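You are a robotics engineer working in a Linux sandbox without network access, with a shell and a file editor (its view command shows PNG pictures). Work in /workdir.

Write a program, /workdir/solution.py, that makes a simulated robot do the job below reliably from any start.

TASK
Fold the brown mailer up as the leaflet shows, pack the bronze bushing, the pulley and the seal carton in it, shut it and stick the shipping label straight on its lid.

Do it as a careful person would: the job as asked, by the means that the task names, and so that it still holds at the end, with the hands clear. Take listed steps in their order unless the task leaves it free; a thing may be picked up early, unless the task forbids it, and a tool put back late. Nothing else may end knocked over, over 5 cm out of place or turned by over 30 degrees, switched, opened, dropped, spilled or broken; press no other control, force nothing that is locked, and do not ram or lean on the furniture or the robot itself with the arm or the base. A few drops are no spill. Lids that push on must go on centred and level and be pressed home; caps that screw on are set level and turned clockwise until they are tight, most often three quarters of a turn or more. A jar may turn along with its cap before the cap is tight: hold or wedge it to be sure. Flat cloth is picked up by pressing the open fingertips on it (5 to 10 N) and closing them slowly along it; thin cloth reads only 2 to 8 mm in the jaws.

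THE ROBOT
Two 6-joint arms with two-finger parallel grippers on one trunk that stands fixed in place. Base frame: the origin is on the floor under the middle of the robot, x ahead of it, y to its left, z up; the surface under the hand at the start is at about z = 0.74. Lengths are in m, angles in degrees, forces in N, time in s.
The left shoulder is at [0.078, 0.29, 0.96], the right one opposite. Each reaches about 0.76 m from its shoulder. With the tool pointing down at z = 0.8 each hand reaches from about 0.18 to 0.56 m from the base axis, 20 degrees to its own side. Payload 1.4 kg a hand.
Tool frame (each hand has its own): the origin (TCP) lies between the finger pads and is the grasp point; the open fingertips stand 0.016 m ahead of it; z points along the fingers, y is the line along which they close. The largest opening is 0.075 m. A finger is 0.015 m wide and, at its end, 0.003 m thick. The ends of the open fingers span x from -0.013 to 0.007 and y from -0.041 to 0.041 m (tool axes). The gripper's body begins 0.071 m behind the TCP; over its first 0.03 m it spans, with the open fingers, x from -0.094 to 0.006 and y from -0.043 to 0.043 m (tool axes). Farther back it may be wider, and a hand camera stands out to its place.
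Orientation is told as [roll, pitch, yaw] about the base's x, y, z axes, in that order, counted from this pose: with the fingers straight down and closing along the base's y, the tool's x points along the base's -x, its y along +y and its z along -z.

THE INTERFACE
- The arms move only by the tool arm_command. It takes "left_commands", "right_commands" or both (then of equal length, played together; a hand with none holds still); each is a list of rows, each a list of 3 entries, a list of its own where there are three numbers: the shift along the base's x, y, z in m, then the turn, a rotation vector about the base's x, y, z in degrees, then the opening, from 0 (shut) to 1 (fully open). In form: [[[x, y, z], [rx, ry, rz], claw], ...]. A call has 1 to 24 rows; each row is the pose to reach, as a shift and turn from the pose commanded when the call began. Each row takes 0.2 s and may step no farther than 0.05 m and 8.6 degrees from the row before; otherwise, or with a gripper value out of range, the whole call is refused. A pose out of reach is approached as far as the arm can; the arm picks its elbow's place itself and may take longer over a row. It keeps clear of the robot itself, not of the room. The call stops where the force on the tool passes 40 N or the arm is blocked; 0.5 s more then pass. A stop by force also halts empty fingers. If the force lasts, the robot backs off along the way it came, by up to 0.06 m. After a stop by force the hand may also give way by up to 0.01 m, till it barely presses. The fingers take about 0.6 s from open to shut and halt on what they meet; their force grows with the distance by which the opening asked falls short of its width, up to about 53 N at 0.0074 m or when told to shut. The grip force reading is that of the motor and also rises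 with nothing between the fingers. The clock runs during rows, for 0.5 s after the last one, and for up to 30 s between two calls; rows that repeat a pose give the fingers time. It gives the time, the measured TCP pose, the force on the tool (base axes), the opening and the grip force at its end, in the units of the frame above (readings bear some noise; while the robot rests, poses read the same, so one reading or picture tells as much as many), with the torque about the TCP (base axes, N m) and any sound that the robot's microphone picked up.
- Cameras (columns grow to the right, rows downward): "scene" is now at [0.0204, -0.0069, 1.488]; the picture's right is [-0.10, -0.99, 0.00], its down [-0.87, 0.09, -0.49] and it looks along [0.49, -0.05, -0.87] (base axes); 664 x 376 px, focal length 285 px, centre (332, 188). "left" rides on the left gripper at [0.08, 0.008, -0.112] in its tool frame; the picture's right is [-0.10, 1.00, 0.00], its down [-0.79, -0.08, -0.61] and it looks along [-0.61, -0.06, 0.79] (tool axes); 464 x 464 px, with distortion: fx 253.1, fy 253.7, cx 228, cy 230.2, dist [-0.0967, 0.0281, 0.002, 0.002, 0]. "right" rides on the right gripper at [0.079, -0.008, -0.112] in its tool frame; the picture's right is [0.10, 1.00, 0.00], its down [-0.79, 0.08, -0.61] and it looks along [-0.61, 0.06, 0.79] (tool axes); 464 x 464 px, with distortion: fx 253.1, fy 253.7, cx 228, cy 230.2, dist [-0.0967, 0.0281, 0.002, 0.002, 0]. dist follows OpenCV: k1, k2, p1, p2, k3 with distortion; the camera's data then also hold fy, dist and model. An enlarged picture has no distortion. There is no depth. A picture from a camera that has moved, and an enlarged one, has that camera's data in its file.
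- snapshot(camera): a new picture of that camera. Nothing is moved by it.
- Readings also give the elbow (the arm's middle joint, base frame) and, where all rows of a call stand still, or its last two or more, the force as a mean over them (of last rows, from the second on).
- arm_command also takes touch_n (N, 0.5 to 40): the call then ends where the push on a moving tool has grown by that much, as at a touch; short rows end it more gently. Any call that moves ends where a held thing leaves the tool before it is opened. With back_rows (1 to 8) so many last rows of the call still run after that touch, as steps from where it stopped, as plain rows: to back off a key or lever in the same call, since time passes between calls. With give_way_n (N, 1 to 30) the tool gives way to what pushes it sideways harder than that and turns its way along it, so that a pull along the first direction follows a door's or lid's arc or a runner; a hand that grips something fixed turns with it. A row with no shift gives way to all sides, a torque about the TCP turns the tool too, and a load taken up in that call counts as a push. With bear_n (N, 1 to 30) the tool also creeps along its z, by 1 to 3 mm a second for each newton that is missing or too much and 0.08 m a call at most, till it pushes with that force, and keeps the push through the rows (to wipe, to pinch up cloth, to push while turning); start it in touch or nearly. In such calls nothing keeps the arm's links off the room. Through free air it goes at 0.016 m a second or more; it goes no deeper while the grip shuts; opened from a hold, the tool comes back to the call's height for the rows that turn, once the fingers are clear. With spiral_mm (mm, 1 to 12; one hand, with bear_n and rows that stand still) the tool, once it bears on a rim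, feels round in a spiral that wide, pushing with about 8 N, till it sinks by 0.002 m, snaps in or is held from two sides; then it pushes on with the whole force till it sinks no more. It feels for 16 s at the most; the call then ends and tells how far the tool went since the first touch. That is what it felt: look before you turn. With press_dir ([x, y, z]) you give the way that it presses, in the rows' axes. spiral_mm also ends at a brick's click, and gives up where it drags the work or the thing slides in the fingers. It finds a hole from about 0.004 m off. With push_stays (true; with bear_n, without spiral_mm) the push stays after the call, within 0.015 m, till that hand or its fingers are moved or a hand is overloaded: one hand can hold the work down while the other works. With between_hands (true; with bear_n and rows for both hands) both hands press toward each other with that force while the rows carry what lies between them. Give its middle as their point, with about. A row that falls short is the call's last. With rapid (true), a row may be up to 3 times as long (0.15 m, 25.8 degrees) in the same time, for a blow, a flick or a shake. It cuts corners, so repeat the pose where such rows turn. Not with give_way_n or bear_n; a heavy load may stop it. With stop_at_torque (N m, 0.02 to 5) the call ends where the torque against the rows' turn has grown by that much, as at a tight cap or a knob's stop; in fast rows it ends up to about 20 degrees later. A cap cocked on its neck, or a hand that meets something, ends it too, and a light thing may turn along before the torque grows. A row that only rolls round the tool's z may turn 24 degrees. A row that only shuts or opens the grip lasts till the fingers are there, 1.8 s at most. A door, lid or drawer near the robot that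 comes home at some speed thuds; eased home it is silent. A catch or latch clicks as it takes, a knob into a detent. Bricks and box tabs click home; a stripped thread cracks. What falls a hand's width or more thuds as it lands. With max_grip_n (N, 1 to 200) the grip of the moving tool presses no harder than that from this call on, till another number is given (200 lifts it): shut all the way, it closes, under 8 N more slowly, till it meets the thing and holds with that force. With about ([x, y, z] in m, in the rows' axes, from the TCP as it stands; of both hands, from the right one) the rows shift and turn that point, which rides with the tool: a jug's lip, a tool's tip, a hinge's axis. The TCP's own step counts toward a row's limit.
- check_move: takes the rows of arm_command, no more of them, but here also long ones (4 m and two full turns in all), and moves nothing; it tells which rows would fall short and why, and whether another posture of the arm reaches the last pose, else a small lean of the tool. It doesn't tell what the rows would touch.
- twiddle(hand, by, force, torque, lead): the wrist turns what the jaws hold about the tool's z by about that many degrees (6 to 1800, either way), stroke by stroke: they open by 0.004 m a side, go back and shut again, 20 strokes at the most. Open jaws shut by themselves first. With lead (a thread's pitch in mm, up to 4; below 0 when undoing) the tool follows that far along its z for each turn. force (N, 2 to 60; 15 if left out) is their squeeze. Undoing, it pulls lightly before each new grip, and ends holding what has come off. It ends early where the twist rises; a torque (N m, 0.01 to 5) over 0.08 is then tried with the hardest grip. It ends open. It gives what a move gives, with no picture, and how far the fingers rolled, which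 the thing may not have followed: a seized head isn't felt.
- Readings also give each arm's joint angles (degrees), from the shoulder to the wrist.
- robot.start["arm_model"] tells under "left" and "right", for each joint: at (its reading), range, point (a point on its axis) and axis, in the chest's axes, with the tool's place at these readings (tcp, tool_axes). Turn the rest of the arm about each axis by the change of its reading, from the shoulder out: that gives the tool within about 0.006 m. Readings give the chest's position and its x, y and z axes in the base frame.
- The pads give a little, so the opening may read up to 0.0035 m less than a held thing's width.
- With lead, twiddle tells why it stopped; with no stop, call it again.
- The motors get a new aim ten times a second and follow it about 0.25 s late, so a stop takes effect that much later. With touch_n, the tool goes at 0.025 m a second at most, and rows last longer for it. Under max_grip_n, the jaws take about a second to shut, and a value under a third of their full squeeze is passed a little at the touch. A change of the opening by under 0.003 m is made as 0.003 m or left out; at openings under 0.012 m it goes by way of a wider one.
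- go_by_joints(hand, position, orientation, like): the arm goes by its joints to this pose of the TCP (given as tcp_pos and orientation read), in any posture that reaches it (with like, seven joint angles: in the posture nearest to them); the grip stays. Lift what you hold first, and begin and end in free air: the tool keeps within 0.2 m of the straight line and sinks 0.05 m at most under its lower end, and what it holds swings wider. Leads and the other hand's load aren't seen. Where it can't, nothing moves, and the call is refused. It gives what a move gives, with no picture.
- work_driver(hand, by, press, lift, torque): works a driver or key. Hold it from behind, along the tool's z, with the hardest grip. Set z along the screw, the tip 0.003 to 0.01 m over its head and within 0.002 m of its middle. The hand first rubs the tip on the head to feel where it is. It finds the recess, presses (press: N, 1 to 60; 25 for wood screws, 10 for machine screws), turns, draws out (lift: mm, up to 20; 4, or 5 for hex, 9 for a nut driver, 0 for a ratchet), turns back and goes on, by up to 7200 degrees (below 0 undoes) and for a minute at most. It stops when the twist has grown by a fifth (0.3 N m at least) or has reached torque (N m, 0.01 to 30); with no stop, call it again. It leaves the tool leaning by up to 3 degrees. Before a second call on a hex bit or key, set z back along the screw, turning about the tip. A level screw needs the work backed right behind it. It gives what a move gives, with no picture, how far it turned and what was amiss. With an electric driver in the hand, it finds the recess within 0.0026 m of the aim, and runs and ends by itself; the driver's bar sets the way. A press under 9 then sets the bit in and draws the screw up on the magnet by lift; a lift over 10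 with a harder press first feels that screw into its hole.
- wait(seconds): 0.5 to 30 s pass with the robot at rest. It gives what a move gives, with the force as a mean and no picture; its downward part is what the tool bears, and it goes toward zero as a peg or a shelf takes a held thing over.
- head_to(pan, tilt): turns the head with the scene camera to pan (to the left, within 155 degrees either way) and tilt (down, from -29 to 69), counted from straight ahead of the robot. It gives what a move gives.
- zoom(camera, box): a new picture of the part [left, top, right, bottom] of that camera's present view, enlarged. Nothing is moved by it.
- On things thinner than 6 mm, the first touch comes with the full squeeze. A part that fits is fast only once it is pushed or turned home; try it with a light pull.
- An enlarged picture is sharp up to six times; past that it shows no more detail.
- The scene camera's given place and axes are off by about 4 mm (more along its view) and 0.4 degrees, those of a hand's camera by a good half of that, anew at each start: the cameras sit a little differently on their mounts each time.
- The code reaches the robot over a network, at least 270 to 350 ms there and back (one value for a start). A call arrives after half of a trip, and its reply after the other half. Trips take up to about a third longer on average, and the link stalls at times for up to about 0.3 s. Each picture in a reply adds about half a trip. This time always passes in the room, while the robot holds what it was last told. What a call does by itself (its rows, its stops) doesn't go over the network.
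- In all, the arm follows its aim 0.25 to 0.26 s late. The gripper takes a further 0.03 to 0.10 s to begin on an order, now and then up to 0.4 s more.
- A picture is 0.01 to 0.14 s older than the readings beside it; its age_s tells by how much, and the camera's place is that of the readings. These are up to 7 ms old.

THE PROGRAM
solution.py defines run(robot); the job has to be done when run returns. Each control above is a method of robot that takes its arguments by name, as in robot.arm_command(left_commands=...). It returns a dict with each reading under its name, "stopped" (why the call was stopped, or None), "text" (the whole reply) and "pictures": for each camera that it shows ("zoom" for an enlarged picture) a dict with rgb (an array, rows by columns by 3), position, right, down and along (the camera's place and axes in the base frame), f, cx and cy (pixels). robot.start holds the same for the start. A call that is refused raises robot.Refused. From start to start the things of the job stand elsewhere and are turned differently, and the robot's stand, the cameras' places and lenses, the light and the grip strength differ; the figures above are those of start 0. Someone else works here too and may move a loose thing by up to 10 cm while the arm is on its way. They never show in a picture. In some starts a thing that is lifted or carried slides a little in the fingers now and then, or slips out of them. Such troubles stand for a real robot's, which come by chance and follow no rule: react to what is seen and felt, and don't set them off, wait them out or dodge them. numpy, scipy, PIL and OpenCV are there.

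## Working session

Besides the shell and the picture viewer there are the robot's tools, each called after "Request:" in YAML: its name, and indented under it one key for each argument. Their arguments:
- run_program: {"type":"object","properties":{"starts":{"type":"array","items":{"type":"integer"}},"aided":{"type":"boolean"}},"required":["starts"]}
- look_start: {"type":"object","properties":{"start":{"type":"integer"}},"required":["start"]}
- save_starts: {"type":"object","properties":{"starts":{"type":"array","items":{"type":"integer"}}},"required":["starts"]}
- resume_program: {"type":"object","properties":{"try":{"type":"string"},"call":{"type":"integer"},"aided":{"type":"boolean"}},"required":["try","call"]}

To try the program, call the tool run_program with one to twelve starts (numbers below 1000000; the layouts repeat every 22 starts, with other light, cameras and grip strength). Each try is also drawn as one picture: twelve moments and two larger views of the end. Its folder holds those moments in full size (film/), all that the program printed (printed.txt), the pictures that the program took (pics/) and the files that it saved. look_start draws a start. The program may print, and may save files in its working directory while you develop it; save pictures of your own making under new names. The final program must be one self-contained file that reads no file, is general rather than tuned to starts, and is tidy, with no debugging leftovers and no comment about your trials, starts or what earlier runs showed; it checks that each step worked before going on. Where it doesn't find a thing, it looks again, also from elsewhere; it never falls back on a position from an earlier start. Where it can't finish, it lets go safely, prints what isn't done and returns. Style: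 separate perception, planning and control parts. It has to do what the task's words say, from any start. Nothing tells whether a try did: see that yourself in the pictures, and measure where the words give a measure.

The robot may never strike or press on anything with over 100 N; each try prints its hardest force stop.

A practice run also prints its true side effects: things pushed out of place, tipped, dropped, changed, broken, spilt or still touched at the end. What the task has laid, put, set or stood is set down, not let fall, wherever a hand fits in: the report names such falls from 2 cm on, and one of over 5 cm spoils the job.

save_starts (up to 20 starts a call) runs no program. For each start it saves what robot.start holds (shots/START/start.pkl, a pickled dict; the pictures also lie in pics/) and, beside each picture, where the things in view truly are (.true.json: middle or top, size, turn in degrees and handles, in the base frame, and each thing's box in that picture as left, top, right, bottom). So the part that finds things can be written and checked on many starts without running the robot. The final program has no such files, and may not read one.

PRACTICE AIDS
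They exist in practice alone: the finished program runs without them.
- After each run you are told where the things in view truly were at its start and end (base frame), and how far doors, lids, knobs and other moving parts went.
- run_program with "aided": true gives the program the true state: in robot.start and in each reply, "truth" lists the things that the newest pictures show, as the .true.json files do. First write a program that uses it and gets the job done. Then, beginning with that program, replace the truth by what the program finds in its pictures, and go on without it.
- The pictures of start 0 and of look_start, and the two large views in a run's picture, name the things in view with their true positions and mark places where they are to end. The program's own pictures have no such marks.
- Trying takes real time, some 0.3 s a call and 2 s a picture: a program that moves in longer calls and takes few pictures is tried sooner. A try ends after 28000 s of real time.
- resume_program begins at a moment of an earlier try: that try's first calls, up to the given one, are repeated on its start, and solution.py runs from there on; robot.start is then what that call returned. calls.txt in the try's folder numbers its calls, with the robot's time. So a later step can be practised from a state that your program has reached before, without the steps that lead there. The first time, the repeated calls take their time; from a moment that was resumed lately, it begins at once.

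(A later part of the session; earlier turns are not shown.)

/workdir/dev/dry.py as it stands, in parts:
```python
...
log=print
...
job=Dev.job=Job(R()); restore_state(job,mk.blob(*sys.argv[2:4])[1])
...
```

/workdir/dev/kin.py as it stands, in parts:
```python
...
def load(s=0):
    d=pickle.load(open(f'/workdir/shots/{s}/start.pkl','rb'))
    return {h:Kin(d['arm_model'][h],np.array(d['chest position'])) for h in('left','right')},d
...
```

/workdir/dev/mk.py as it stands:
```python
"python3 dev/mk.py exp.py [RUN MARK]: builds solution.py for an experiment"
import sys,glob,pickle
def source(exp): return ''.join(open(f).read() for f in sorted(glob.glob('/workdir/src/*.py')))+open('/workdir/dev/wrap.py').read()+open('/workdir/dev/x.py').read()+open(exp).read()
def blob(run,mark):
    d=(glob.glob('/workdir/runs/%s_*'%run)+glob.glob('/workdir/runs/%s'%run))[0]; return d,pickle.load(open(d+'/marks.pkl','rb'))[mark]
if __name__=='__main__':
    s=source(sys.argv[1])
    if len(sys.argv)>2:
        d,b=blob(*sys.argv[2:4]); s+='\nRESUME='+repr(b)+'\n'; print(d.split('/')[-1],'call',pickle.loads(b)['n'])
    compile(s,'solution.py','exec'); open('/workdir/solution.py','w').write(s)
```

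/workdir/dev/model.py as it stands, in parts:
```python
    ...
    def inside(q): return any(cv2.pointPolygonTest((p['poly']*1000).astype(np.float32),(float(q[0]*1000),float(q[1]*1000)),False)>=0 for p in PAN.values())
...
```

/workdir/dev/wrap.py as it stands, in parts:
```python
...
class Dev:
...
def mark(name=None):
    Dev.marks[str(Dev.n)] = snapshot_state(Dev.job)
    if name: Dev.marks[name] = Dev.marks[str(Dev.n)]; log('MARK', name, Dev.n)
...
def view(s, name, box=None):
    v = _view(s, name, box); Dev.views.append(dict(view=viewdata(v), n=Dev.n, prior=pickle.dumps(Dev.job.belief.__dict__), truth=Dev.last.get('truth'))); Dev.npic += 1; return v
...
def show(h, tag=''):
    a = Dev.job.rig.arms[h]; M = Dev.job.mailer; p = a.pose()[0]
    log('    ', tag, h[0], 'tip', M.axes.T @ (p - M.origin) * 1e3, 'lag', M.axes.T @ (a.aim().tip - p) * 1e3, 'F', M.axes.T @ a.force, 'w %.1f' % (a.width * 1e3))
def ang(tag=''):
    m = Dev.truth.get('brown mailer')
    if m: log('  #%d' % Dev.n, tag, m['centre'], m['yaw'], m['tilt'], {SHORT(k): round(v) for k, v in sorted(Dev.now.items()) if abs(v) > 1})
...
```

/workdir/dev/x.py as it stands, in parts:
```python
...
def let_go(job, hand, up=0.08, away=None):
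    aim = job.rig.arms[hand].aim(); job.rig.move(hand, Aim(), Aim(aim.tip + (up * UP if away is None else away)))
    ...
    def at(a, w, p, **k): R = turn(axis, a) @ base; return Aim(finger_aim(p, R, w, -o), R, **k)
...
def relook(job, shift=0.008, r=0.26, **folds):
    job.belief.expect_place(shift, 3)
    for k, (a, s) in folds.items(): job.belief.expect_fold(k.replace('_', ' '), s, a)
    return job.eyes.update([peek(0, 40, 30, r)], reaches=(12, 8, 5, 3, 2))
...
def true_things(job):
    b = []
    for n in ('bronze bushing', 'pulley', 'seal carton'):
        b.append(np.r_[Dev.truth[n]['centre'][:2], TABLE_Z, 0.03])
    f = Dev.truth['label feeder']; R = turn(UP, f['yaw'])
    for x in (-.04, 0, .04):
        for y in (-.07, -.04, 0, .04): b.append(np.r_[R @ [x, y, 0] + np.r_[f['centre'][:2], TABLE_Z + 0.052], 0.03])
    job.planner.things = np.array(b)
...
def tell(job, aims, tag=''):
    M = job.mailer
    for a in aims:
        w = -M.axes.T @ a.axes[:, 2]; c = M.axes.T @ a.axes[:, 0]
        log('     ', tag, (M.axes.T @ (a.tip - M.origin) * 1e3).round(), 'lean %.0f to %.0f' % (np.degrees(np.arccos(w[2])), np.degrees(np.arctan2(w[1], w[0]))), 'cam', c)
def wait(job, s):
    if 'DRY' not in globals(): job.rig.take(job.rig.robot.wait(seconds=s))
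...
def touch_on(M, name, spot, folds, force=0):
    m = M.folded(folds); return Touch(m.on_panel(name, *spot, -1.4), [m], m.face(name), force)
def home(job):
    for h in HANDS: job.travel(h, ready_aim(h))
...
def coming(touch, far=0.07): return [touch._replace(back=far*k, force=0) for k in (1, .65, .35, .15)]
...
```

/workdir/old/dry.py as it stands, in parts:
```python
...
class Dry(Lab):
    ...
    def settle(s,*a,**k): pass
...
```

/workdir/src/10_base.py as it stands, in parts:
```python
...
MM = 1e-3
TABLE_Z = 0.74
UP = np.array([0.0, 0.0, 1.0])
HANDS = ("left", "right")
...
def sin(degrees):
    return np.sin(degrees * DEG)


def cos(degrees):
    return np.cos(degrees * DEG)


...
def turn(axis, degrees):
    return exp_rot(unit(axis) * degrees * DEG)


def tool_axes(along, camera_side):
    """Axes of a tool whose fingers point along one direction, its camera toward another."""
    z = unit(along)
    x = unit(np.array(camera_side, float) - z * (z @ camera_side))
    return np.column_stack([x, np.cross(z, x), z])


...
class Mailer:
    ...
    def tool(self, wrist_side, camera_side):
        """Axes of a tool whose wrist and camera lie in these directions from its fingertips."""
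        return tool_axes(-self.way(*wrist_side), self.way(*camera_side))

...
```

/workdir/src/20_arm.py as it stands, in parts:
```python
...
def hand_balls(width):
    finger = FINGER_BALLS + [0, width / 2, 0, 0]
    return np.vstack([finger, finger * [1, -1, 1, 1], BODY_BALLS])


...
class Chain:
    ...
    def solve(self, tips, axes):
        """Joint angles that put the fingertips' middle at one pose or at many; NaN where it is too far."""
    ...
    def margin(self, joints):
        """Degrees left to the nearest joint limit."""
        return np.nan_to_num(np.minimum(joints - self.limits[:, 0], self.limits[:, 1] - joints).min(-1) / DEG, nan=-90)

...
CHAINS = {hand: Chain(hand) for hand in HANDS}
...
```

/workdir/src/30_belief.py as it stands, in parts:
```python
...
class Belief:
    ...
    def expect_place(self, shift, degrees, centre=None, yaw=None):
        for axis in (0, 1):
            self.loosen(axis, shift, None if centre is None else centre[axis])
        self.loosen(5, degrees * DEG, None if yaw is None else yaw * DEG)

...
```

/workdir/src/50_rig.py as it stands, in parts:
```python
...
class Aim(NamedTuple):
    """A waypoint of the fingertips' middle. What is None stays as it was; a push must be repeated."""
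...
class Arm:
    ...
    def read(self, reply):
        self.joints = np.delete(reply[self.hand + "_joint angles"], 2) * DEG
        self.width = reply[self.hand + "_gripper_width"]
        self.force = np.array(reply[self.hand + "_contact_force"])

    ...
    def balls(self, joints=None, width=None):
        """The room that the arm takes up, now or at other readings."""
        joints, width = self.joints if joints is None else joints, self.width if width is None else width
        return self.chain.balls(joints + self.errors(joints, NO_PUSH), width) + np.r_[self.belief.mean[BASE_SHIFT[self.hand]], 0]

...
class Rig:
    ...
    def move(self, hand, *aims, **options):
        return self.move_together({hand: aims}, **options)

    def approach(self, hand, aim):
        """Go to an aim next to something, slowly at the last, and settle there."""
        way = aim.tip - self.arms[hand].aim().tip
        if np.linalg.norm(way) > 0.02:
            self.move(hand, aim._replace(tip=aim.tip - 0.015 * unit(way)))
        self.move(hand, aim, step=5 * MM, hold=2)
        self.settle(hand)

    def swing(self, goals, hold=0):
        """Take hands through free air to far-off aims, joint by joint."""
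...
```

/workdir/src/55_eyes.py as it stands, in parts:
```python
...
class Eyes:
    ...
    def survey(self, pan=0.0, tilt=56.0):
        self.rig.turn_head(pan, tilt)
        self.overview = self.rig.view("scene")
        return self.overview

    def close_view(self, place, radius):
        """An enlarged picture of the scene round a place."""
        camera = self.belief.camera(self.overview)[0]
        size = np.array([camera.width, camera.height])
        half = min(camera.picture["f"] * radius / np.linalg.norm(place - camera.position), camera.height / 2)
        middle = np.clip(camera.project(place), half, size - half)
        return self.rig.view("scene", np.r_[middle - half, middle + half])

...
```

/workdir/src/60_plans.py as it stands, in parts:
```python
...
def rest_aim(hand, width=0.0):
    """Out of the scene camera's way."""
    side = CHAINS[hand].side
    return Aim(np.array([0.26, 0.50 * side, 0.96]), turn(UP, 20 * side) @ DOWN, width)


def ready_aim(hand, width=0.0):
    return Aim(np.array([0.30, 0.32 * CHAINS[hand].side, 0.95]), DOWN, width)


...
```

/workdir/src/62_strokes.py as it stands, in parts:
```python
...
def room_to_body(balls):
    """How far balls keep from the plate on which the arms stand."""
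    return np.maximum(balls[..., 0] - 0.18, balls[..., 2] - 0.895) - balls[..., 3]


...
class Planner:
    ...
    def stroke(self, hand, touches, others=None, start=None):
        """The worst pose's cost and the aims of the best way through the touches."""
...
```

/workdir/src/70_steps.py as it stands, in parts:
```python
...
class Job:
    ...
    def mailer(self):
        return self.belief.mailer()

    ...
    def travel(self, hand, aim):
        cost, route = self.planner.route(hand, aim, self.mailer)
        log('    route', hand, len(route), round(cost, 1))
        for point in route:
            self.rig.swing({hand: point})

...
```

```bash
cd /workdir
cat > dev/e34.py <<'E'
def press_lid(job, h, x=0, y=-40, F=10):
    rig=job.rig; P=job.planner; M=job.mailer; l0=M.angles['lid']
    T=[touch_on(M,'lid',(x,200),{'lid':l,'tuck flap':t},f) for l,t,f in ((l0-8,100,0),(l0,100,1),(84,96,4),(90,92,F))]; T[0]=T[0]._replace(mailers=[M]); T=coming(T[0],.04)[::2]+T
    c,aims=P.stroke(h,T); log('press',c); tell(job,aims[-1:]); job.travel(h,aims[0]); rig.move(h,*aims[1:3])
    for a in aims[3:]: rig.move(h,a,step=5*MM,hold=2); ang(); show(h)
    wait(job,2); ang(); job.let_go(h); ang('pressed')
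def exp(job):
    true_things(job)
    press_lid(job,'left'); home(job); relook(job,lid=(88,4)); mark('pressed'); wait(job,10); ang()
    job.rig.swing({h:rest_aim(h) for h in HANDS}); mark('rest')
    job.eyes.close_view(np.array([.385,-.267,.8]),0.1)
    job.eyes.close_view(job.mailer.at(0,0,65),0.12)
    job.eyes.survey(0,45)
    job.eyes.close_view(np.array([.76,0.,.74]),0.25)
E
python3 dev/dry.py dev/e34.py 082 shut | tail -20; python3 dev/mk.py dev/e34.py 082 shut; cat dev/o.sh dev/o2.sh dev/mont.py dev/dry.py
```

```text
press 0.0010841161633774418
       [  1. -33.  66.] lean 0 to 0 cam [-1. -0.  0.]
    route left 1 0.0
    route left 1 0.0
    route right 1 0.0
ok 560
082_start5 call 551
#!/bin/bash
# compact log
dev/out.sh "$@" | sed -e "s/'//g; s/: /=/g; s/, / /g" | grep -v '^ *route .* 0\.[0-9]$' | cut -c1-${W:-170}
#!/bin/bash
# compact log for the second half
W=400 dev/o.sh "$@" | grep -v "lean" | sed -E 's/ (lbe|lfe|rbe|rfe|lO|rO|lT|rT|lI|rI)=-?[0-9]+//g; s/\{(lbe|lfe|rbe|rfe|lO|rO|lT|rT|lI|rI)=-?[0-9]+/{/; s/\[0\.([0-9]+) (-?)0\.([0-9]+) 0\.74[0-9]*\]/\1,\2\3/' | cut -c1-130
import sys,pickle,cv2,numpy as np,glob
def lastrun(): return sorted(glob.glob('/workdir/runs/*'),key=lambda s:int(s.split('/')[-1].split('_')[0]))[-1]
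def mont(ims,cols=2,w=664,out='/workdir/tmp/a.png'):
    ims=[cv2.resize(i,(w,int(i.shape[0]*w/i.shape[1])),interpolation=cv2.INTER_AREA) if i.shape[1]>w else i for i in ims]
    rows=[]
    for k in range(0,len(ims),cols):
        r=ims[k:k+cols]; H=max(i.shape[0] for i in r)
        r=np.hstack([np.pad(i,((0,H-i.shape[0]),(0,0),(0,0))) for i in r]); rows.append(r)
    W=max(r.shape[1] for r in rows)
    cv2.imwrite(out,np.vstack([np.pad(r,((0,0),(0,W-r.shape[1]),(0,0))) for r in rows]))
if __name__=='__main__':
    a=sys.argv[1:]; cols=int(a[0]); w=int(a[1]); run=lastrun()
    if len(a)>3: run=glob.glob('/workdir/runs/%s_*'%a[3])[0]
    fs=sorted(f for f in glob.glob(run+'/pics/*.png') if not f.split('/')[-1].startswith('000'))
    idx=eval('list(np.r_[%s])'%a[2]) if len(a)>2 and a[2]!='all' else range(len(fs))
    ims=[]
    for i in idx:
        if i>=len(fs): continue
        im=cv2.imread(fs[i]); cv2.putText(im,str(i),(5,30),0,1,(0,255,255),2); ims.append(im)
    print(run,len(fs)); mont(ims,cols,w)
"python3 dev/dry.py exp.py RUN MARK : reach/clearance check with an ideal robot"
import sys,os; sys.path.insert(0,'/workdir/dev'); import mk,pickle,numpy as np
sys.argv[1]=os.path.abspath(sys.argv[1]); os.chdir('/workdir/tmp')
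src=mk.source(sys.argv[1]); exec(compile(src,'solution.py','exec'))
log=print
st=pickle.load(open('/workdir/shots/5/start.pkl','rb'))
class R:
    start=st
job=Dev.job=Job(R()); restore_state(job,mk.blob(*sys.argv[2:4])[1])
def play(s,rows,hold=0,**o):
    n=max(map(len,rows.values())); gap=1; mar=99; low=9
    for k in range(n):
        for h,r in rows.items(): a=s.arms[h]; a.row=r[min(k,len(r)-1)]; a.joints=a.row.wanted; a.width=a.row.width; mar=min(mar,a.chain.margin(a.joints))
        B={h:a.chain.balls(a.joints+a.errors(a.joints,NO_PUSH),a.width)+np.r_[a.belief.mean[BASE_SHIFT[h]],0] for h,a in s.arms.items()}
        gap=min(gap,gap_between(*B.values())); low=min([low]+[(B[h][66:,2]-B[h][66:,3]).min()-TABLE_Z for h in rows])
    Dev.n+=1
    if gap<0.04 or mar<6 or low<0.015: print('   !',Dev.n,list(rows),n,'rows gap %.0f margin %.0f low %.0f'%(gap*1e3,mar,low*1e3),[a.joints/DEG for h,a in s.arms.items() if h in rows])
    return {}
Rig.play=play; Rig.settle=lambda *a,**k:None; Rig.turn_head=lambda *a:None
peek=ang=show=mark=lambda *a,**k:None
for n in ('update','close_view','survey','find_flat_blank'): setattr(Eyes,n,lambda *a,**k:1)
Rig.view=lambda *a,**k:None
DRY=True
exp(job); print('ok',Dev.n)
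```

Request:
resume_program:
  try: "082_start5"
  call: 551
  aided: true

```text
start 5: the program ran to its end; ended at 1328 s after 17 calls; force stops 0; side effects: none; picture: runs/083_start5/film.png
truly, at the start (base frame, m): brown mailer middle [0.353, 0.16, 0.741], turned -91.0 degrees; bronze bushing middle [0.293, 0.471, 0.749], turned 61.0 degrees; brown mailer inside top [0.357, 0.16, 0.743], turned -91.0 degrees; pulley middle [0.457, 0.446, 0.748], turned 45.0 degrees; seal carton middle [0.604, 0.357, 0.748], turned 109.0 degrees; shipping label middle [0.375, -0.267, 0.815], turned -94.0 degrees; label feeder middle [0.423, -0.27, 0.777], turned -94.0 degrees; brown mailer left front ear middle [0.274, 0.275, 0.741], turned to -0.0 degrees (shut 90.0, open 0.0); brown mailer left outer wall middle [0.356, 0.285, 0.741], turned to -0.0 degrees (shut 90.0, open 0.0); brown mailer left wall top middle [0.357, 0.32, 0.741], turned to -0.0 degrees (shut 90.0, open 0.0); brown mailer left inner wall middle [0.358, 0.354, 0.741], turned to -0.0 degrees (shut 90.0, open 0.0); brown mailer front wall middle [0.27, 0.162, 0.741], turned to 0.0 degrees (shut 90.0, open 0.0); brown mailer left back ear middle [0.437, 0.271, 0.741], turned to 0.0 degrees (shut 90.0, open 0.0); brown mailer back wall middle [0.436, 0.158, 0.741], turned to -0.0 degrees (shut 90.0, open 0.0); brown mailer right front ear middle [0.269, 0.05, 0.741], turned to -0.0 degrees (shut 90.0, open 0.0); brown mailer left lid wing middle [0.52, 0.261, 0.741], turned to 0.0 degrees (shut 90.0, open 0.0)
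truly, at the end (base frame, m): brown mailer middle [0.337, 0.03, 0.741], turned -91.0 degrees; brown mailer inside top [0.341, 0.03, 0.743], turned -91.0 degrees; pulley middle [0.336, -0.009, 0.751], turned 29.0 degrees; seal carton middle [0.334, 0.04, 0.751], turned 88.0 degrees; shipping label middle [0.375, -0.267, 0.815], turned -94.0 degrees; label feeder middle [0.423, -0.27, 0.777], turned -94.0 degrees; brown mailer left wall top middle [0.338, 0.12, 0.805], turned to 87.7 degrees (shut 90.0, open 0.0); brown mailer left outer wall middle [0.338, 0.123, 0.773], turned to 89.6 degrees (shut 90.0, open 0.0); brown mailer left inner wall middle [0.338, 0.116, 0.774], turned to 91.7 degrees (shut 90.0, open 0.0); brown mailer left lid wing middle [0.34, 0.111, 0.779], turned to 92.3 degrees (shut 90.0, open 0.0)
truly, parts that move: brown mailer left front ear turns from 90 (shut) to 0 (open) degrees: -0 at the start, -0 to -0 on the way, -0 at the end; brown mailer left outer wall turns from 90 (shut) to 0 (open) degrees: -0 at the start, -0 to 89.6 on the way, 89.6 at the end; brown mailer left wall top turns from 90 (shut) to 0 (open) degrees: -0 at the start, -0 to 87.8 on the way, 87.7 at the end; brown mailer left inner wall turns from 90 (shut) to 0 (open) degrees: -0 at the start, -0 to 91.7 on the way, 91.7 at the end; brown mailer front wall turns from 90 (shut) to 0 (open) degrees: 0 at the start, 0 to 90.5 on the way, 89.2 at the end; brown mailer left back ear turns from 90 (shut) to 0 (open) degrees: 0 at the start, 0 to 0 on the way, 0 at the end; brown mailer back wall turns from 90 (shut) to 0 (open) degrees: -0 at the start, -0 to 91.2 on the way, 91.2 at the end; brown mailer right front ear turns from 90 (shut) to 0 (open) degrees: -0 at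 the start, -0 to -0 on the way, -0 at the end
```

```bash
cd /workdir && dev/o2.sh 2 664 all; ls runs/083_start5/pics
```

```text
press 0.0010841161633774418
 #554 336,03 -91.0 0 {bw=90 fw=90 lW=92 l=81 rW=93 tf=97}
 l tip [ 3.7 -29.1 80.5] lag [-2.2 -1.8 -1.8] F [ 0.5 -1.9 2.8] w 0.0
 #555 336,03 -91.0 0 {bw=91 fw=90 lW=92 l=88 rW=93 tf=92}
 l tip [ 4.4 -31.7 70.8] lag [-2.9 -0.1 4.2] F [0.5 1.3 2.6] w 0.0
 #556 337,03 -91.0 0 {bw=91 fw=89 lW=92 l=92 rW=93 tf=88}
 l tip [ 4. -31.7 65.6] lag [-2.5 -1.6 0.5] F [ 0.7 0.5 13.3] w 0.0
 #557 337,03 -91.0 0 {bw=91 fw=89 lW=92 l=92 rW=93 tf=88}
 #558 pressed 337,03 -91.0 0 {bw=91 fw=89 lW=92 l=91 rW=93 tf=88}
 #561 pic0 scene fit 0.70 [345.8 29.9] -91.1 {fw=91 bw=90 l=87 tf=86 lW=93 rW=94}
MARK pressed 561
 #562 337,03 -91.0 0 { lW=92 rW=93}
MARK rest 563
calls 568 real 36 s
/workdir/runs/083_start5 6
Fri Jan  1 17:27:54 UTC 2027
618_zoom.json
618_zoom.png
628_zoom.json
628_zoom.png
632_zoom.json
632_zoom.png
633_zoom.json
633_zoom.png
635_scene.json
635_scene.png
636_zoom.json
636_zoom.png
```

View /workdir/tmp/a.png

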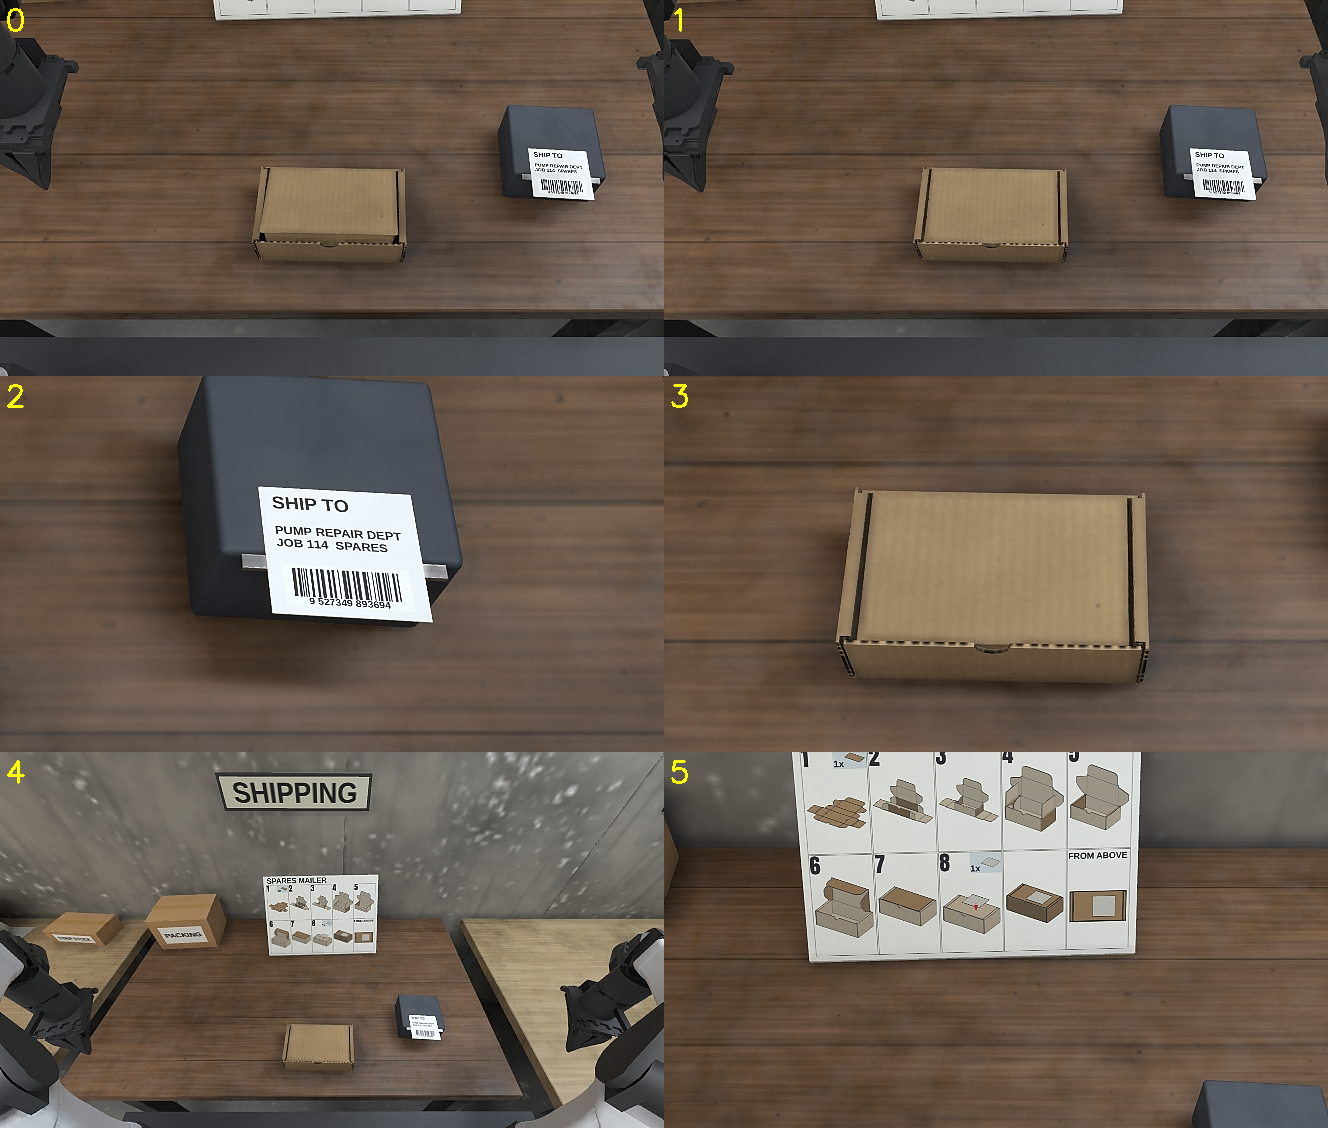

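```bash
cd /workdir
cat src/20_arm.py | sed -n 1,164p
```

```text
# ======================================================================================
# The arms: kinematics, errors of the readings, room taken up
# ======================================================================================

FINGERTIP = np.array([0.0, 0.0, 0.016])
JAW_SPAN = 0.075
HAND_CAMERA = np.array([0.08, 0.0, -0.112])
DOWN = np.diag([-1.0, 1.0, -1.0])
SERVO_STIFFNESS = np.array([80.0, 80.0, 80.0, 10.0, 10.0, 10.0])  # N m per radian
JOINT_FRICTION = np.array([0.12, 0.15, 0.2, 0.5, 0.45, 0.55]) * DEG  # lag of a moving joint
LOAD_FRICTION = np.array([0, 0.105, 0.1, 0.5, 0.9, 0]) * DEG  # more lag for each N m that it bears
WRIST_DELAY = np.array([0, 0, 0, 0.6, 0.6, 0.6])  # rows by which a joint trails the shoulder

UPPER_ARM, FOREARM, FOREARM_BEND, WRIST_LINK = 0.264, np.hypot(0.245, 0.06), np.arctan2(0.06, 0.245), 0.074
WRIST_CENTRE = np.array([-0.044, 0.0, -0.1824])  # from the fingertips, along the tool's axes


def fill_finger():
    """Balls (x, y, z, radius in mm, from the fingertip) that fill one finger."""
    balls = []
    for depth, radius in ((1.5, 1.5), (5, 2.2), (10, 3), (17, 4), (26, 5.3), (37, 7.3), (51, 9.8), (68, 12.5)):
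        back = np.interp(depth, [0, 9, 16, 36, 54, 64, 68], [-4, -10, -19, -37, -55, -75, -95])
        balls += [(x, radius, -depth, radius) for x in np.linspace(7 - radius, back + radius, 4 if depth < 60 else 5)]
    return np.array(balls)


FINGER_BALLS = MM * fill_finger()
BODY_BALLS = MM * np.array(
    [(x, y, -94, 14) for x in range(-83, 0, 19) for y in (-33, -11, 11, 33)]
    + [(-44, 0, z, 31) for z in (-116, -141, -166, -191)]
    + [(x, 0, -136, 10) for x in (0, 20, 40, 58)]
    + [(80, 0, -134, 20)]
)


FINGER_RODS = MM * np.array([[(6, 1, 0), (6, 20, -68)], [(0, 1, 0), (-70, 20, -68)], [(0, 0, -68), (-44, 0, -190)]])


def hand_rods(width):
    """Lines inside the fingers and the hand: their starts and their ends."""
    finger = FINGER_RODS[:2] + [0, width / 2, 0]
    return np.swapaxes(np.vstack([finger, finger * [1, -1, 1], FINGER_RODS[2:]]), 0, 1)


def hand_balls(width):
    finger = FINGER_BALLS + [0, width / 2, 0, 0]
    return np.vstack([finger, finger * [1, -1, 1, 1], BODY_BALLS])


def carried(balls, tips, axes):
    """Balls of the tool's frame at one pose or at many."""
    centres = balls[:, :3] @ np.swapaxes(axes, -1, -2) + tips[..., None, :]
    return np.concatenate([centres, np.broadcast_to(balls[:, 3:], centres.shape[:-1] + (1,))], -1)


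class Chain:
    """The six joints of one arm."""

    def __init__(self, hand):
        self.side = 1 if hand == "left" else -1
        y, mirror = 0.3 * self.side, -self.side
        self.base = np.array([0.06, y, TABLE_Z])
        self.zero = np.radians([0, 0, 90, 90, 90, 0])
        self.limits = np.radians([[-148, 173], [-88, 118], [20, 175], [-88, 88], [2, 178], [-118, 118]])
        self.points = np.array(
            [[0.06, y, 0.919], [0.08, y, 0.96], [0.08, y, 1.224], [0.325, y, 1.284], [0.3645, y, 1.21], [0.325, y, 1.1747]]
        )
        self.axes = np.array([[0, 0, mirror], [0, 1, 0], [0, 1, 0], [0, 1, 0], [-mirror, 0, 0], [0, 0, -mirror]], float)
        self.tcp = np.array([0.281, y, 1.0436])

    def forward(self, joints):
        """TCP, tool axes, and a point and the direction of each joint's axis."""
        rotation, shift, points, axes = np.eye(3), np.zeros(3), [], []
        for point, axis, angle in zip(self.points, self.axes, joints - self.zero):
            points.append(rotation @ point + shift)
            axes.append(rotation @ axis)
            step = exp_rot(axis * angle)
            rotation, shift = rotation @ step, rotation @ (point - step @ point) + shift
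        return rotation @ self.tcp + shift, rotation @ DOWN, np.array(points), np.array(axes)

    def tip(self, joints):
        tcp, rotation = self.forward(joints)[:2]
        return tcp + rotation @ FINGERTIP, rotation

    def solve(self, tips, axes):
        """Joint angles that put the fingertips' middle at one pose or at many; NaN where it is too far."""
        wrist = tips + axes @ WRIST_CENTRE - self.base
        heading = np.arctan2(wrist[..., 1], wrist[..., 0])
        rotation = axes @ DOWN
        c, s = np.cos(heading)[..., None], np.sin(heading)[..., None]
        ahead, left = c * rotation[..., 0, :] + s * rotation[..., 1, :], c * rotation[..., 1, :] - s * rotation[..., 0, :]
        pitch = np.arctan2(ahead[..., 2], rotation[..., 2, 2])
        out = np.hypot(wrist[..., 0], wrist[..., 1]) - 0.02 + WRIST_LINK * np.sin(pitch)
        up = wrist[..., 2] + TABLE_Z - 0.96 + WRIST_LINK * np.cos(pitch)
        cosine = (out ** 2 + up ** 2 - UPPER_ARM ** 2 - FOREARM ** 2) / (2 * UPPER_ARM * FOREARM)
        bend = np.arccos(np.where(np.abs(cosine) < 1, cosine, np.nan))
        shoulder = np.arctan2(out, up) - np.arctan2(FOREARM * np.sin(bend), UPPER_ARM + FOREARM * np.cos(bend))
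        elbow = bend + FOREARM_BEND
        return np.stack([
            -self.side * heading, shoulder, elbow, pitch - shoulder - elbow + np.pi,
            np.pi / 2 - self.side * np.arcsin(np.clip(left[..., 2], -1, 1)), self.side * np.arctan2(left[..., 0], left[..., 1]),
        ], -1)

    def margin(self, joints):
        """Degrees left to the nearest joint limit."""
        return np.nan_to_num(np.minimum(joints - self.limits[:, 0], self.limits[:, 1] - joints).min(-1) / DEG, nan=-90)

    def weight_torques(self, joints):
        tcp, rotation, points, axes = self.forward(joints)
        centres = [points[1:3].mean(0), points[2:4].mean(0), points[4], points[5], tcp - rotation @ [0.04, 0, 0.09]]
        masses = np.array([1.3, 1.0, 0.45, 0.35, 0.7])
        torques = np.zeros(6)
        for j in range(1, 6):
            lever = masses[j - 1:] @ (np.array(centres[j - 1:]) - points[j])
            torques[j] = 9.81 * (axes[j][1] * lever[0] - axes[j][0] * lever[1])
        return torques

    def tip_slopes(self, joints):
        """The fingertips' shift for each joint's turn, one row a joint."""
        tcp, rotation, points, axes = self.forward(joints)
        return np.cross(axes, tcp + rotation @ FINGERTIP - points)

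    def push_torques(self, joints, force):
        return self.tip_slopes(joints) @ force

    def friction(self, joints):
        return JOINT_FRICTION + LOAD_FRICTION * np.abs(self.weight_torques(joints))

    def link_balls(self, joints):
        """Balls (x, y, z, radius) that fill the links, for one posture or for many."""
        heading = -self.side * joints[..., :1]

        def along(angle):
            return np.concatenate([np.sin(angle) * np.cos(heading), np.sin(angle) * np.sin(heading), np.cos(angle)], -1)

        pitch = joints[..., 1:4].sum(-1, keepdims=True) - np.pi
        shoulder = self.base + 0.22 * UP + 0.02 * along(0 * pitch + np.pi / 2)
        elbow = shoulder + UPPER_ARM * along(joints[..., 1:2])
        wrist = elbow + FOREARM * along(joints[..., 1:2] + joints[..., 2:3] - FOREARM_BEND)
        centre = wrist - WRIST_LINK * along(pitch)
        motor = centre + 0.04 * along(pitch + np.pi / 2)
        links = ((motor, centre, 0.04, 2), (wrist, motor, 0.042, 3), (elbow, wrist, 0.045, 7), (shoulder, elbow, 0.045, 5))
        return np.concatenate([
            np.concatenate([np.linspace(a, b, count, axis=-2), np.full(a.shape[:-1] + (count, 1), radius)], -1)
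            for a, b, radius, count in links
        ], -2)

    def balls(self, joints, width):
        """Balls that fill the whole arm: the fingers first, then the hand and the links."""
        return np.vstack([carried(hand_balls(width), *self.tip(joints)), self.link_balls(joints)])


CHAINS = {hand: Chain(hand) for hand in HANDS}


def gaps(balls, others):
    """How far each ball is from the nearest of some others."""
    flat = balls.reshape(-1, 4)
    return ((cdist(flat[:, :3], others[:, :3]) - others[:, 3]).min(1) - flat[:, 3]).reshape(balls.shape[:-1])


def gap_between(balls, others):
    return gaps(balls, others).min()
```

```bash
cd /workdir && python3 -c "
import cv2
a=cv2.imread('runs/083_start5/pics/636_zoom.png')[90:215,260:480]
cv2.imwrite('tmp/a.png',cv2.resize(a,None,fx=4,fy=4,interpolation=cv2.INTER_CUBIC))
"; cat dev/reach_items.py
```

```text
import sys,json,glob; sys.path.insert(0,'/workdir/dev')
exec(''.join(open(f).read() for f in sorted(glob.glob('/workdir/src/*.py'))))
np.set_printoptions(suppress=True,precision=2,linewidth=200)
for s in range(22):
    T={t['name']:t for f in ('scene','left','right') for t in json.load(open('/workdir/shots/%d/pics/000_%s.true.json'%(s,f)))['things']}
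    m=T['brown mailer']; out='%2d box %.2f %.2f %4.0f |'%(s,*m['centre'][:2],m['yaw'])
    for n in ('bronze bushing','pulley','seal carton'):
        if n not in T: out+=' ----'; continue
        t=T[n]; p=np.r_[t['centre'][:2],TABLE_Z+.006]; best=None
        ways=np.arange(0,360,10) if n!='seal carton' else t['yaw']+np.array([0,90,180,270])
        for lean in range(0,61,5):
            A=np.array([leaning((cos(w),sin(w)),lean,(cos(w),sin(w))) for w in ways])
            ok=[h for h in HANDS if (CHAINS[h].margin(CHAINS[h].solve(np.tile(p,(len(A),1)),A))>8).any()]
            if ok: best=(lean,ok[0][0]); break
        out+=' %s %.2f %.2f %s |'%(n[:3],*p[:2],best)
    f=T.get('shipping label'); out+=' lab %.2f %.2f %.0f'%(*f['centre'][:2],f['yaw']) if f else ''
    print(out)
```

View /workdir/tmp/a.png

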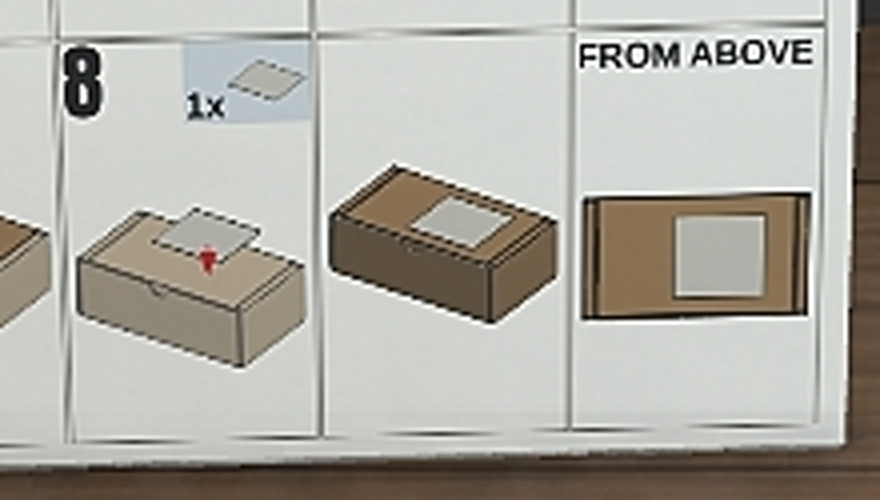

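```bash
cd /workdir && cat > dev/reach_label.py <<'E'
import sys,json,glob; sys.path.insert(0,'/workdir/dev')
exec(''.join(open(f).read() for f in sorted(glob.glob('/workdir/src/*.py'))))
np.set_printoptions(suppress=True,precision=2,linewidth=200)
def pose(c,yaw,az,lean,cam):
    R=turn(UP,yaw); d=R@[sin(az),cos(az),0]; z=d*sin(lean)-UP*cos(lean)
    return c+R@[-0.028*np.sign(az)*(abs(az)>20),-0.024,0],tool_axes(z,cam*np.cross(d,UP))
def ok(h,p,A):
    ch=CHAINS[h]; q=ch.solve(p,A)
    if ch.margin(q)<8: return False
    B=ch.balls(q,0.02); n=len(hand_balls(0))
    return room_to_body(B[:n+5]).min()>0 and (B[:,2]-B[:,3]).min()>TABLE_Z+.01
def line(h,c,yaw,lean):
    return ''.join('.ab*'[ok(h,*pose(c,yaw,az,lean,1))+2*ok(h,*pose(c,yaw,az,lean,-1))] for az in range(-90,91,15))
for s in range(22):
    T={t['name']:t for f in ('scene','left','right') for t in json.load(open('/workdir/shots/%d/pics/000_%s.true.json'%(s,f)))['things']}
    f=T['shipping label']; c=np.array(f['centre'])
    print('%2d %.2f %.2f %4.0f'%(s,*c[:2],f['yaw']),' '.join(h[0]+str(l)+' '+line(h,c,f['yaw'],l) for h in ('right','left') for l in (45,60,75)))
for x,y,yaw in ((.345,.03,-90),(.40,0,-90),(.45,-.05,-90),(.40,-.1,-90)):
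    c=np.array([x,y-.02,.806]); print('box',x,y,yaw,' '.join(h[0]+str(l)+' '+line(h,c,yaw,l) for h in ('right','left') for l in (45,60,75)))
E
python3 dev/reach_label.py
```

```text
 0 0.40 -0.42  -96 r45 .bbbbb***aaaa r60 ..bbbb..aaaaa r75 ...b.....aaa. l45 ............. l60 ............. l75 ........aa*bb
 1 0.57 -0.28 -113 r45 bbb***aaa.... r60 bbb****aa.... r75 bb*b.a*aa.... l45 ............. l60 ......aa*b... l75 .....aa**bb..
 2 0.60 -0.25  -85 r45 ..bbb***aaa.. r60 ..bbb***aaa.. r75 ..bb*****aa.. l45 ............. l60 ........a**b. l75 .......a***bb
 3 0.41 -0.38  -92 r45 bbbbbb***aaaa r60 .bbbbbb.aaaaa r75 ..bb.....aaa. l45 ............. l60 ........a***b l75 ........aa**b
 4 0.51 -0.20  -69 r45 .bbbb***aaaaa r60 ..bbb****aaa. r75 ..bbbb..aaaa. l45 .........**** l60 ........b**** l75 ........*****
 5 0.38 -0.27  -94 r45 bbbbb.aaaaaaa r60 bbbbb...aaaa. r75 .bb......aa.. l45 ........b***a l60 ........aa**a l75 .........aa**
 6 0.45 -0.39  -59 r45 ...bbbbb***aa r60 ....bbbbb*aaa r75 .....bb....aa l45 ............. l60 ............. l75 ..........aa*
 7 0.36 -0.34  -98 r45 bbbbbb.aaaaaa r60 bbb.....aaaaa r75 .........aa.. l45 .........***. l60 ........aa**a l75 .........aa**
 8 0.41 -0.28  -88 r45 bbbbb***aaaaa r60 .bbbbb.aaaaa. r75 ..bb.....aa.. l45 ........b***a l60 ........b**** l75 ........aa***
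 9 0.58 -0.35 -116 r45 bbbb***aaa... r60 bbb****aaa... r75 bbb*ba**aa... l45 ............. l60 ............. l75 .............
Traceback (most recent call last):
  File "/workdir/dev/reach_label.py", line 16, in <module>
    f=T['shipping label']; c=np.array(f['centre'])
      ~^^^^^^^^^^^^^^^^^^
KeyError: 'shipping label'
```

```bash
cd /workdir && sed -i "s/    f=T\['shipping label'\]; c=np.array(f\['centre'\])/    f=T.get('shipping label')\n    if not f: print(s,'none',T.get('label feeder')); continue\n    c=np.array(f['centre'])/" dev/reach_label.py && python3 dev/reach_label.py | tail -16
```

```text
10 none None
11 0.45 -0.34 -124 r45 bbb***aaaaa.. r60 bbbbb*aaaa... r75 bbb...aaa.... l45 ........bb... l60 ......a***... l75 .....aa***b..
12 0.38 -0.43  -58 r45 ....bbbbbbaaa r60 ....bbbb...aa r75 .....bb.....a l45 ............. l60 ............. l75 ............a
13 0.50 -0.42  -94 r45 ..bbbb***aaaa r60 ..bbb****aaaa r75 ...bbb...aaa. l45 ............. l60 ............. l75 .............
14 0.51 -0.36  -93 r45 .bbbb***aaaaa r60 ..bbb***aaaa. r75 ..bb*...aaaa. l45 ............. l60 ............. l75 ........a**b.
15 0.41 -0.25 -114 r45 bbbb**aaaaa.. r60 bbb..aaaaa... r75 bb.....aa.... l45 ......b***a.. l60 ......b****a. l75 .......a****.
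16 0.61 -0.30  -93 r45 ..bbb***aaa.. r60 ..bbb***aaa.. r75 ..bb*****aa.. l45 ............. l60 ............. l75 ........a.b..
17 0.57 -0.27  -58 r45 ....bbb***aaa r60 ....bbb***aaa r75 ....bb*b.a*aa l45 ............. l60 ..........a** l75 .........a***
18 0.59 -0.22 -109 r45 bbb***aaa.... r60 bbb****aa.... r75 bb*bb**aa.... l45 ........bb... l60 ......a***... l75 .....a****b..
19 0.60 -0.14 -124 r45 b****aa...... r60 b****aa...... r75 ******a...... l45 .....***..... l60 .....****.... l75 ....******...
20 0.48 -0.38  -94 r45 .bbbb***aaaaa r60 ..bbb****aaa. r75 ..bbb...aaaa. l45 ............. l60 ............. l75 ........aa*b.
21 0.39 -0.38  -84 r45 .bbbbbbbaaaaa r60 ..bbbb...aaaa r75 ...bb.....aaa l45 ..........a.b l60 .........a*** l75 .........aa**
box 0.345 0.03 -90 r45 bbb.......... r60 bb........... r75 b............ l45 ..........aaa l60 ...........aa l75 ...........aa
box 0.4 0 -90 r45 bb***aaaa.... r60 bb*b.b.aa.... r75 bb......a.... l45 ....bbbb***aa l60 ....bb...aaaa l75 ...........aa
box 0.45 -0.05 -90 r45 bbb***aaaa... r60 bbb*b*aaaa... r75 bbb....aa.... l45 .....bbb***aa l60 .....bbb***aa l75 .....bba..a*a
box 0.4 -0.1 -90 r45 bbb***aaaaa.. r60 bbbb...aaa... r75 bbb.....a.... l45 .....bbb****a l60 .....b..aaa*a l75 ..........a**
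```

```bash
cd /workdir && cat > dev/e35.py <<'E'
def lab(tag=''):
    t=Dev.truth['shipping label']; log('  #%d'%Dev.n,tag,{k:v for k,v in t.items() if k not in ('name','box')})
def label_axes(yaw,az,lean,cam):
    d=turn(UP,yaw)@[sin(az),cos(az),0]; return tool_axes(d*sin(lean)-UP*cos(lean),cam*np.cross(d,UP))
def exp(job):
    true_things(job); rig=job.rig; M=job.mailer
    A=M.tool((0,0,1),(0,1,0)); job.travel('left',Aim(M.at(0,-75,90),A,0.07)); rig.move('left',Aim(M.at(0,-70,22)),Aim(M.at(0,30,22)),step=10*MM,hold=1); rig.move('left',Aim(M.at(0,15,22)),Aim(M.at(0,15,120)))
    rig.swing({'left':ready_aim('left')}); job.belief.expect_place(.005,2,M.at(0,91,0)[:2],M.yaw); relook(job); ang(); mark('pushed')
    t=Dev.truth['shipping label']; c=np.array(t['centre'])+[.0095,.001,0]; yaw=t['yaw']; R=turn(UP,yaw); h='right'
    A=label_axes(yaw,0,45,1); p=c+R@[0,-.022,0]
    job.planner.things=job.planner.things[:3]
    rig.swing({h:Aim(p-0.03*A[:,2]+0.06*UP,A,0.03)}); rig.move(h,Aim(p-0.035*A[:,2]),hold=2); rig.settle(h); rig.view(h)
    rig.approach(h,Aim(p,A)); rig.view(h); job.eyes.close_view(c,.1); lab('at'); mark('at')
    rig.move(h,Aim(width=0.0),hold=8,max_grip_n=20); show(h); rig.view(h); job.eyes.close_view(c,.1); lab('shut'); mark('gripped')
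    for d in ((0,-.01,.005),(0,-.03,.015),(0,-.045,.04),(0,-.03,.09)):
        rig.move(h,Aim(p+R@d),step=5*MM,hold=1); show(h); rig.view(h); lab('pull')
    job.eyes.close_view(c,.15); mark('lifted')
E
python3 dev/dry.py dev/e35.py 083 rest | tail -20; python3 dev/mk.py dev/e35.py 083 rest
```

```text
    route left 1 inf
083_start5 call 563Traceback (most recent call last):
  File "/workdir/dev/dry.py", line 24, in <module>
    exp(job); print('ok',Dev.n)
    ~~~^^^^^
  File "solution.py", line 1850, in exp
  File "solution.py", line 1348, in travel
  File "solution.py", line 951, in swing
Failure: the left hand cannot reach [0.3 0.  0.8]
```

```bash
cd /workdir && sed -i "s/A=M.tool((0,0,1),(0,1,0)); job.travel('left',Aim(M.at(0,-75,90),A,0.07)); rig.move('left',Aim(M.at(0,-70,22)),Aim(M.at(0,30,22)),step=10\*MM,hold=1); rig.move('left',Aim(M.at(0,15,22)),Aim(M.at(0,15,120)))/A=M.tool((0,-.2,1),(-1,0,0)); job.travel('left',Aim(M.at(-6,-75,90),A,0.0)); rig.move('left',Aim(M.at(-6,-68,40)),Aim(M.at(-6,33,40)),step=10*MM,hold=1); rig.move('left',Aim(M.at(-6,15,40)),Aim(M.at(-6,15,120)))/; s/relook(job); ang(); mark('pushed')/'DRY' in globals() or true_place(job); relook(job); ang(); mark('pushed')/" dev/e35.py; python3 dev/dry.py dev/e35.py 083 rest | tail -20; python3 dev/mk.py dev/e35.py 083 rest
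```

```text
    route left 1 0.0
  #571 at {'centre': [0.375, -0.267, 0.815], 'size': [0.076, 0.07, 0.0], 'yaw': -94.0, 'tilt': 0, 'foot_top_z': [0.815, 0.816]}
  #572 shut {'centre': [0.375, -0.267, 0.815], 'size': [0.076, 0.07, 0.0], 'yaw': -94.0, 'tilt': 0, 'foot_top_z': [0.815, 0.816]}
  #573 pull {'centre': [0.375, -0.267, 0.815], 'size': [0.076, 0.07, 0.0], 'yaw': -94.0, 'tilt': 0, 'foot_top_z': [0.815, 0.816]}
  #574 pull {'centre': [0.375, -0.267, 0.815], 'size': [0.076, 0.07, 0.0], 'yaw': -94.0, 'tilt': 0, 'foot_top_z': [0.815, 0.816]}
  #575 pull {'centre': [0.375, -0.267, 0.815], 'size': [0.076, 0.07, 0.0], 'yaw': -94.0, 'tilt': 0, 'foot_top_z': [0.815, 0.816]}
  #576 pull {'centre': [0.375, -0.267, 0.815], 'size': [0.076, 0.07, 0.0], 'yaw': -94.0, 'tilt': 0, 'foot_top_z': [0.815, 0.816]}
ok 576
083_start5 call 563
```

Request:
resume_program:
  try: "083_start5"
  call: 563
  aided: true

```text
start 5: the program ran to its end; ended at 1371 s after 26 calls; force stops 0; side effects: mp label is still touched; picture: runs/084_start5/film.png
truly, at the start (base frame, m): brown mailer middle [0.353, 0.16, 0.741], turned -91.0 degrees; bronze bushing middle [0.293, 0.471, 0.749], turned 61.0 degrees; brown mailer inside top [0.357, 0.16, 0.743], turned -91.0 degrees; pulley middle [0.457, 0.446, 0.748], turned 45.0 degrees; seal carton middle [0.604, 0.357, 0.748], turned 109.0 degrees; shipping label middle [0.375, -0.267, 0.815], turned -94.0 degrees; label feeder middle [0.423, -0.27, 0.777], turned -94.0 degrees; brown mailer left front ear middle [0.274, 0.275, 0.741], turned to -0.0 degrees (shut 90.0, open 0.0); brown mailer left outer wall middle [0.356, 0.285, 0.741], turned to -0.0 degrees (shut 90.0, open 0.0); brown mailer left wall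 top middle [0.357, 0.32, 0.741], turned to -0.0 degrees (shut 90.0, open 0.0); brown mailer left inner wall middle [0.358, 0.354, 0.741], turned to -0.0 degrees (shut 90.0, open 0.0); brown mailer front wall middle [0.27, 0.162, 0.741], turned to 0.0 degrees (shut 90.0, open 0.0); brown mailer left back ear middle [0.437, 0.271, 0.741], turned to 0.0 degrees (shut 90.0, open 0.0); brown mailer back wall middle [0.436, 0.158, 0.741], turned to -0.0 degrees (shut 90.0, open 0.0); brown mailer right front ear middle [0.269, 0.05, 0.741], turned to -0.0 degrees (shut 90.0, open 0.0); brown mailer left lid wing middle [0.52, 0.261, 0.741], turned to 0.0 degrees (shut 90.0, open 0.0)
truly, at the end (base frame, m): brown mailer middle [0.419, 0.025, 0.741], turned -90.0 degrees; seal carton middle [0.418, 0.036, 0.751], turned 89.0 degrees; shipping label middle [0.335, -0.264, 0.887], turned -94.0 degrees; label feeder middle [0.401, -0.267, 0.777], turned -93.0 degrees; brown mailer right wall top middle [0.419, -0.065, 0.805], turned to 83.9 degrees (shut 90.0, open 0.0); brown mailer right outer wall middle [0.419, -0.068, 0.773], turned to 89.6 degrees (shut 90.0, open 0.0); brown mailer right inner wall middle [0.419, -0.061, 0.775], turned to 95.4 degrees (shut 90.0, open 0.0); brown mailer right lid wing middle [0.421, -0.055, 0.781], turned to 93.4 degrees (shut 90.0, open 0.0); brown mailer left wall top middle [0.419, 0.116, 0.805], turned to 87.5 degrees (shut 90.0, open 0.0); brown mailer left outer wall middle [0.419, 0.119, 0.773], turned to 89.6 degrees (shut 90.0, open 0.0); brown mailer left lid wing middle [0.421, 0.107, 0.781], turned to 92.3 degrees (shut 90.0, open 0.0); brown mailer tuck flap middle [0.371, 0.025, 0.776], turned to 89.1 degrees (shut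 90.0, open 0.0); brown mailer front wall middle [0.368, 0.025, 0.773], turned to 90.4 degrees (shut 90.0, open 0.0); brown mailer lid middle [0.42, 0.025, 0.804], turned to 90.5 degrees (shut 90.0, open 0.0); brown mailer back wall middle [0.47, 0.026, 0.773], turned to 90.0 degrees (shut 90.0, open 0.0)
truly, parts that move: brown mailer left front ear turns from 90 (shut) to 0 (open) degrees: -0 at the start, -0 to -0 on the way, -0 at the end; brown mailer left outer wall turns from 90 (shut) to 0 (open) degrees: -0 at the start, -0 to 89.6 on the way, 89.6 at the end; brown mailer left wall top turns from 90 (shut) to 0 (open) degrees: -0 at the start, -0 to 87.7 on the way, 87.5 at the end; brown mailer left inner wall turns from 90 (shut) to 0 (open) degrees: -0 at the start, -0 to 91.8 on the way, 91.8 at the end; brown mailer front wall turns from 90 (shut) to 0 (open) degrees: 0 at the start, 0 to 90.4 on the way, 90.4 at the end; brown mailer left back ear turns from 90 (shut) to 0 (open) degrees: 0 at the start, 0 to 0 on the way, 0 at the end; brown mailer back wall turns from 90 (shut) to 0 (open) degrees: -0 at the start, -0 to 91.2 on the way, 90 at the end; brown mailer right front ear turns from 90 (shut) to 0 (open) degrees: -0 at the start, -0 to -0 on the way, -0 at the end
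```

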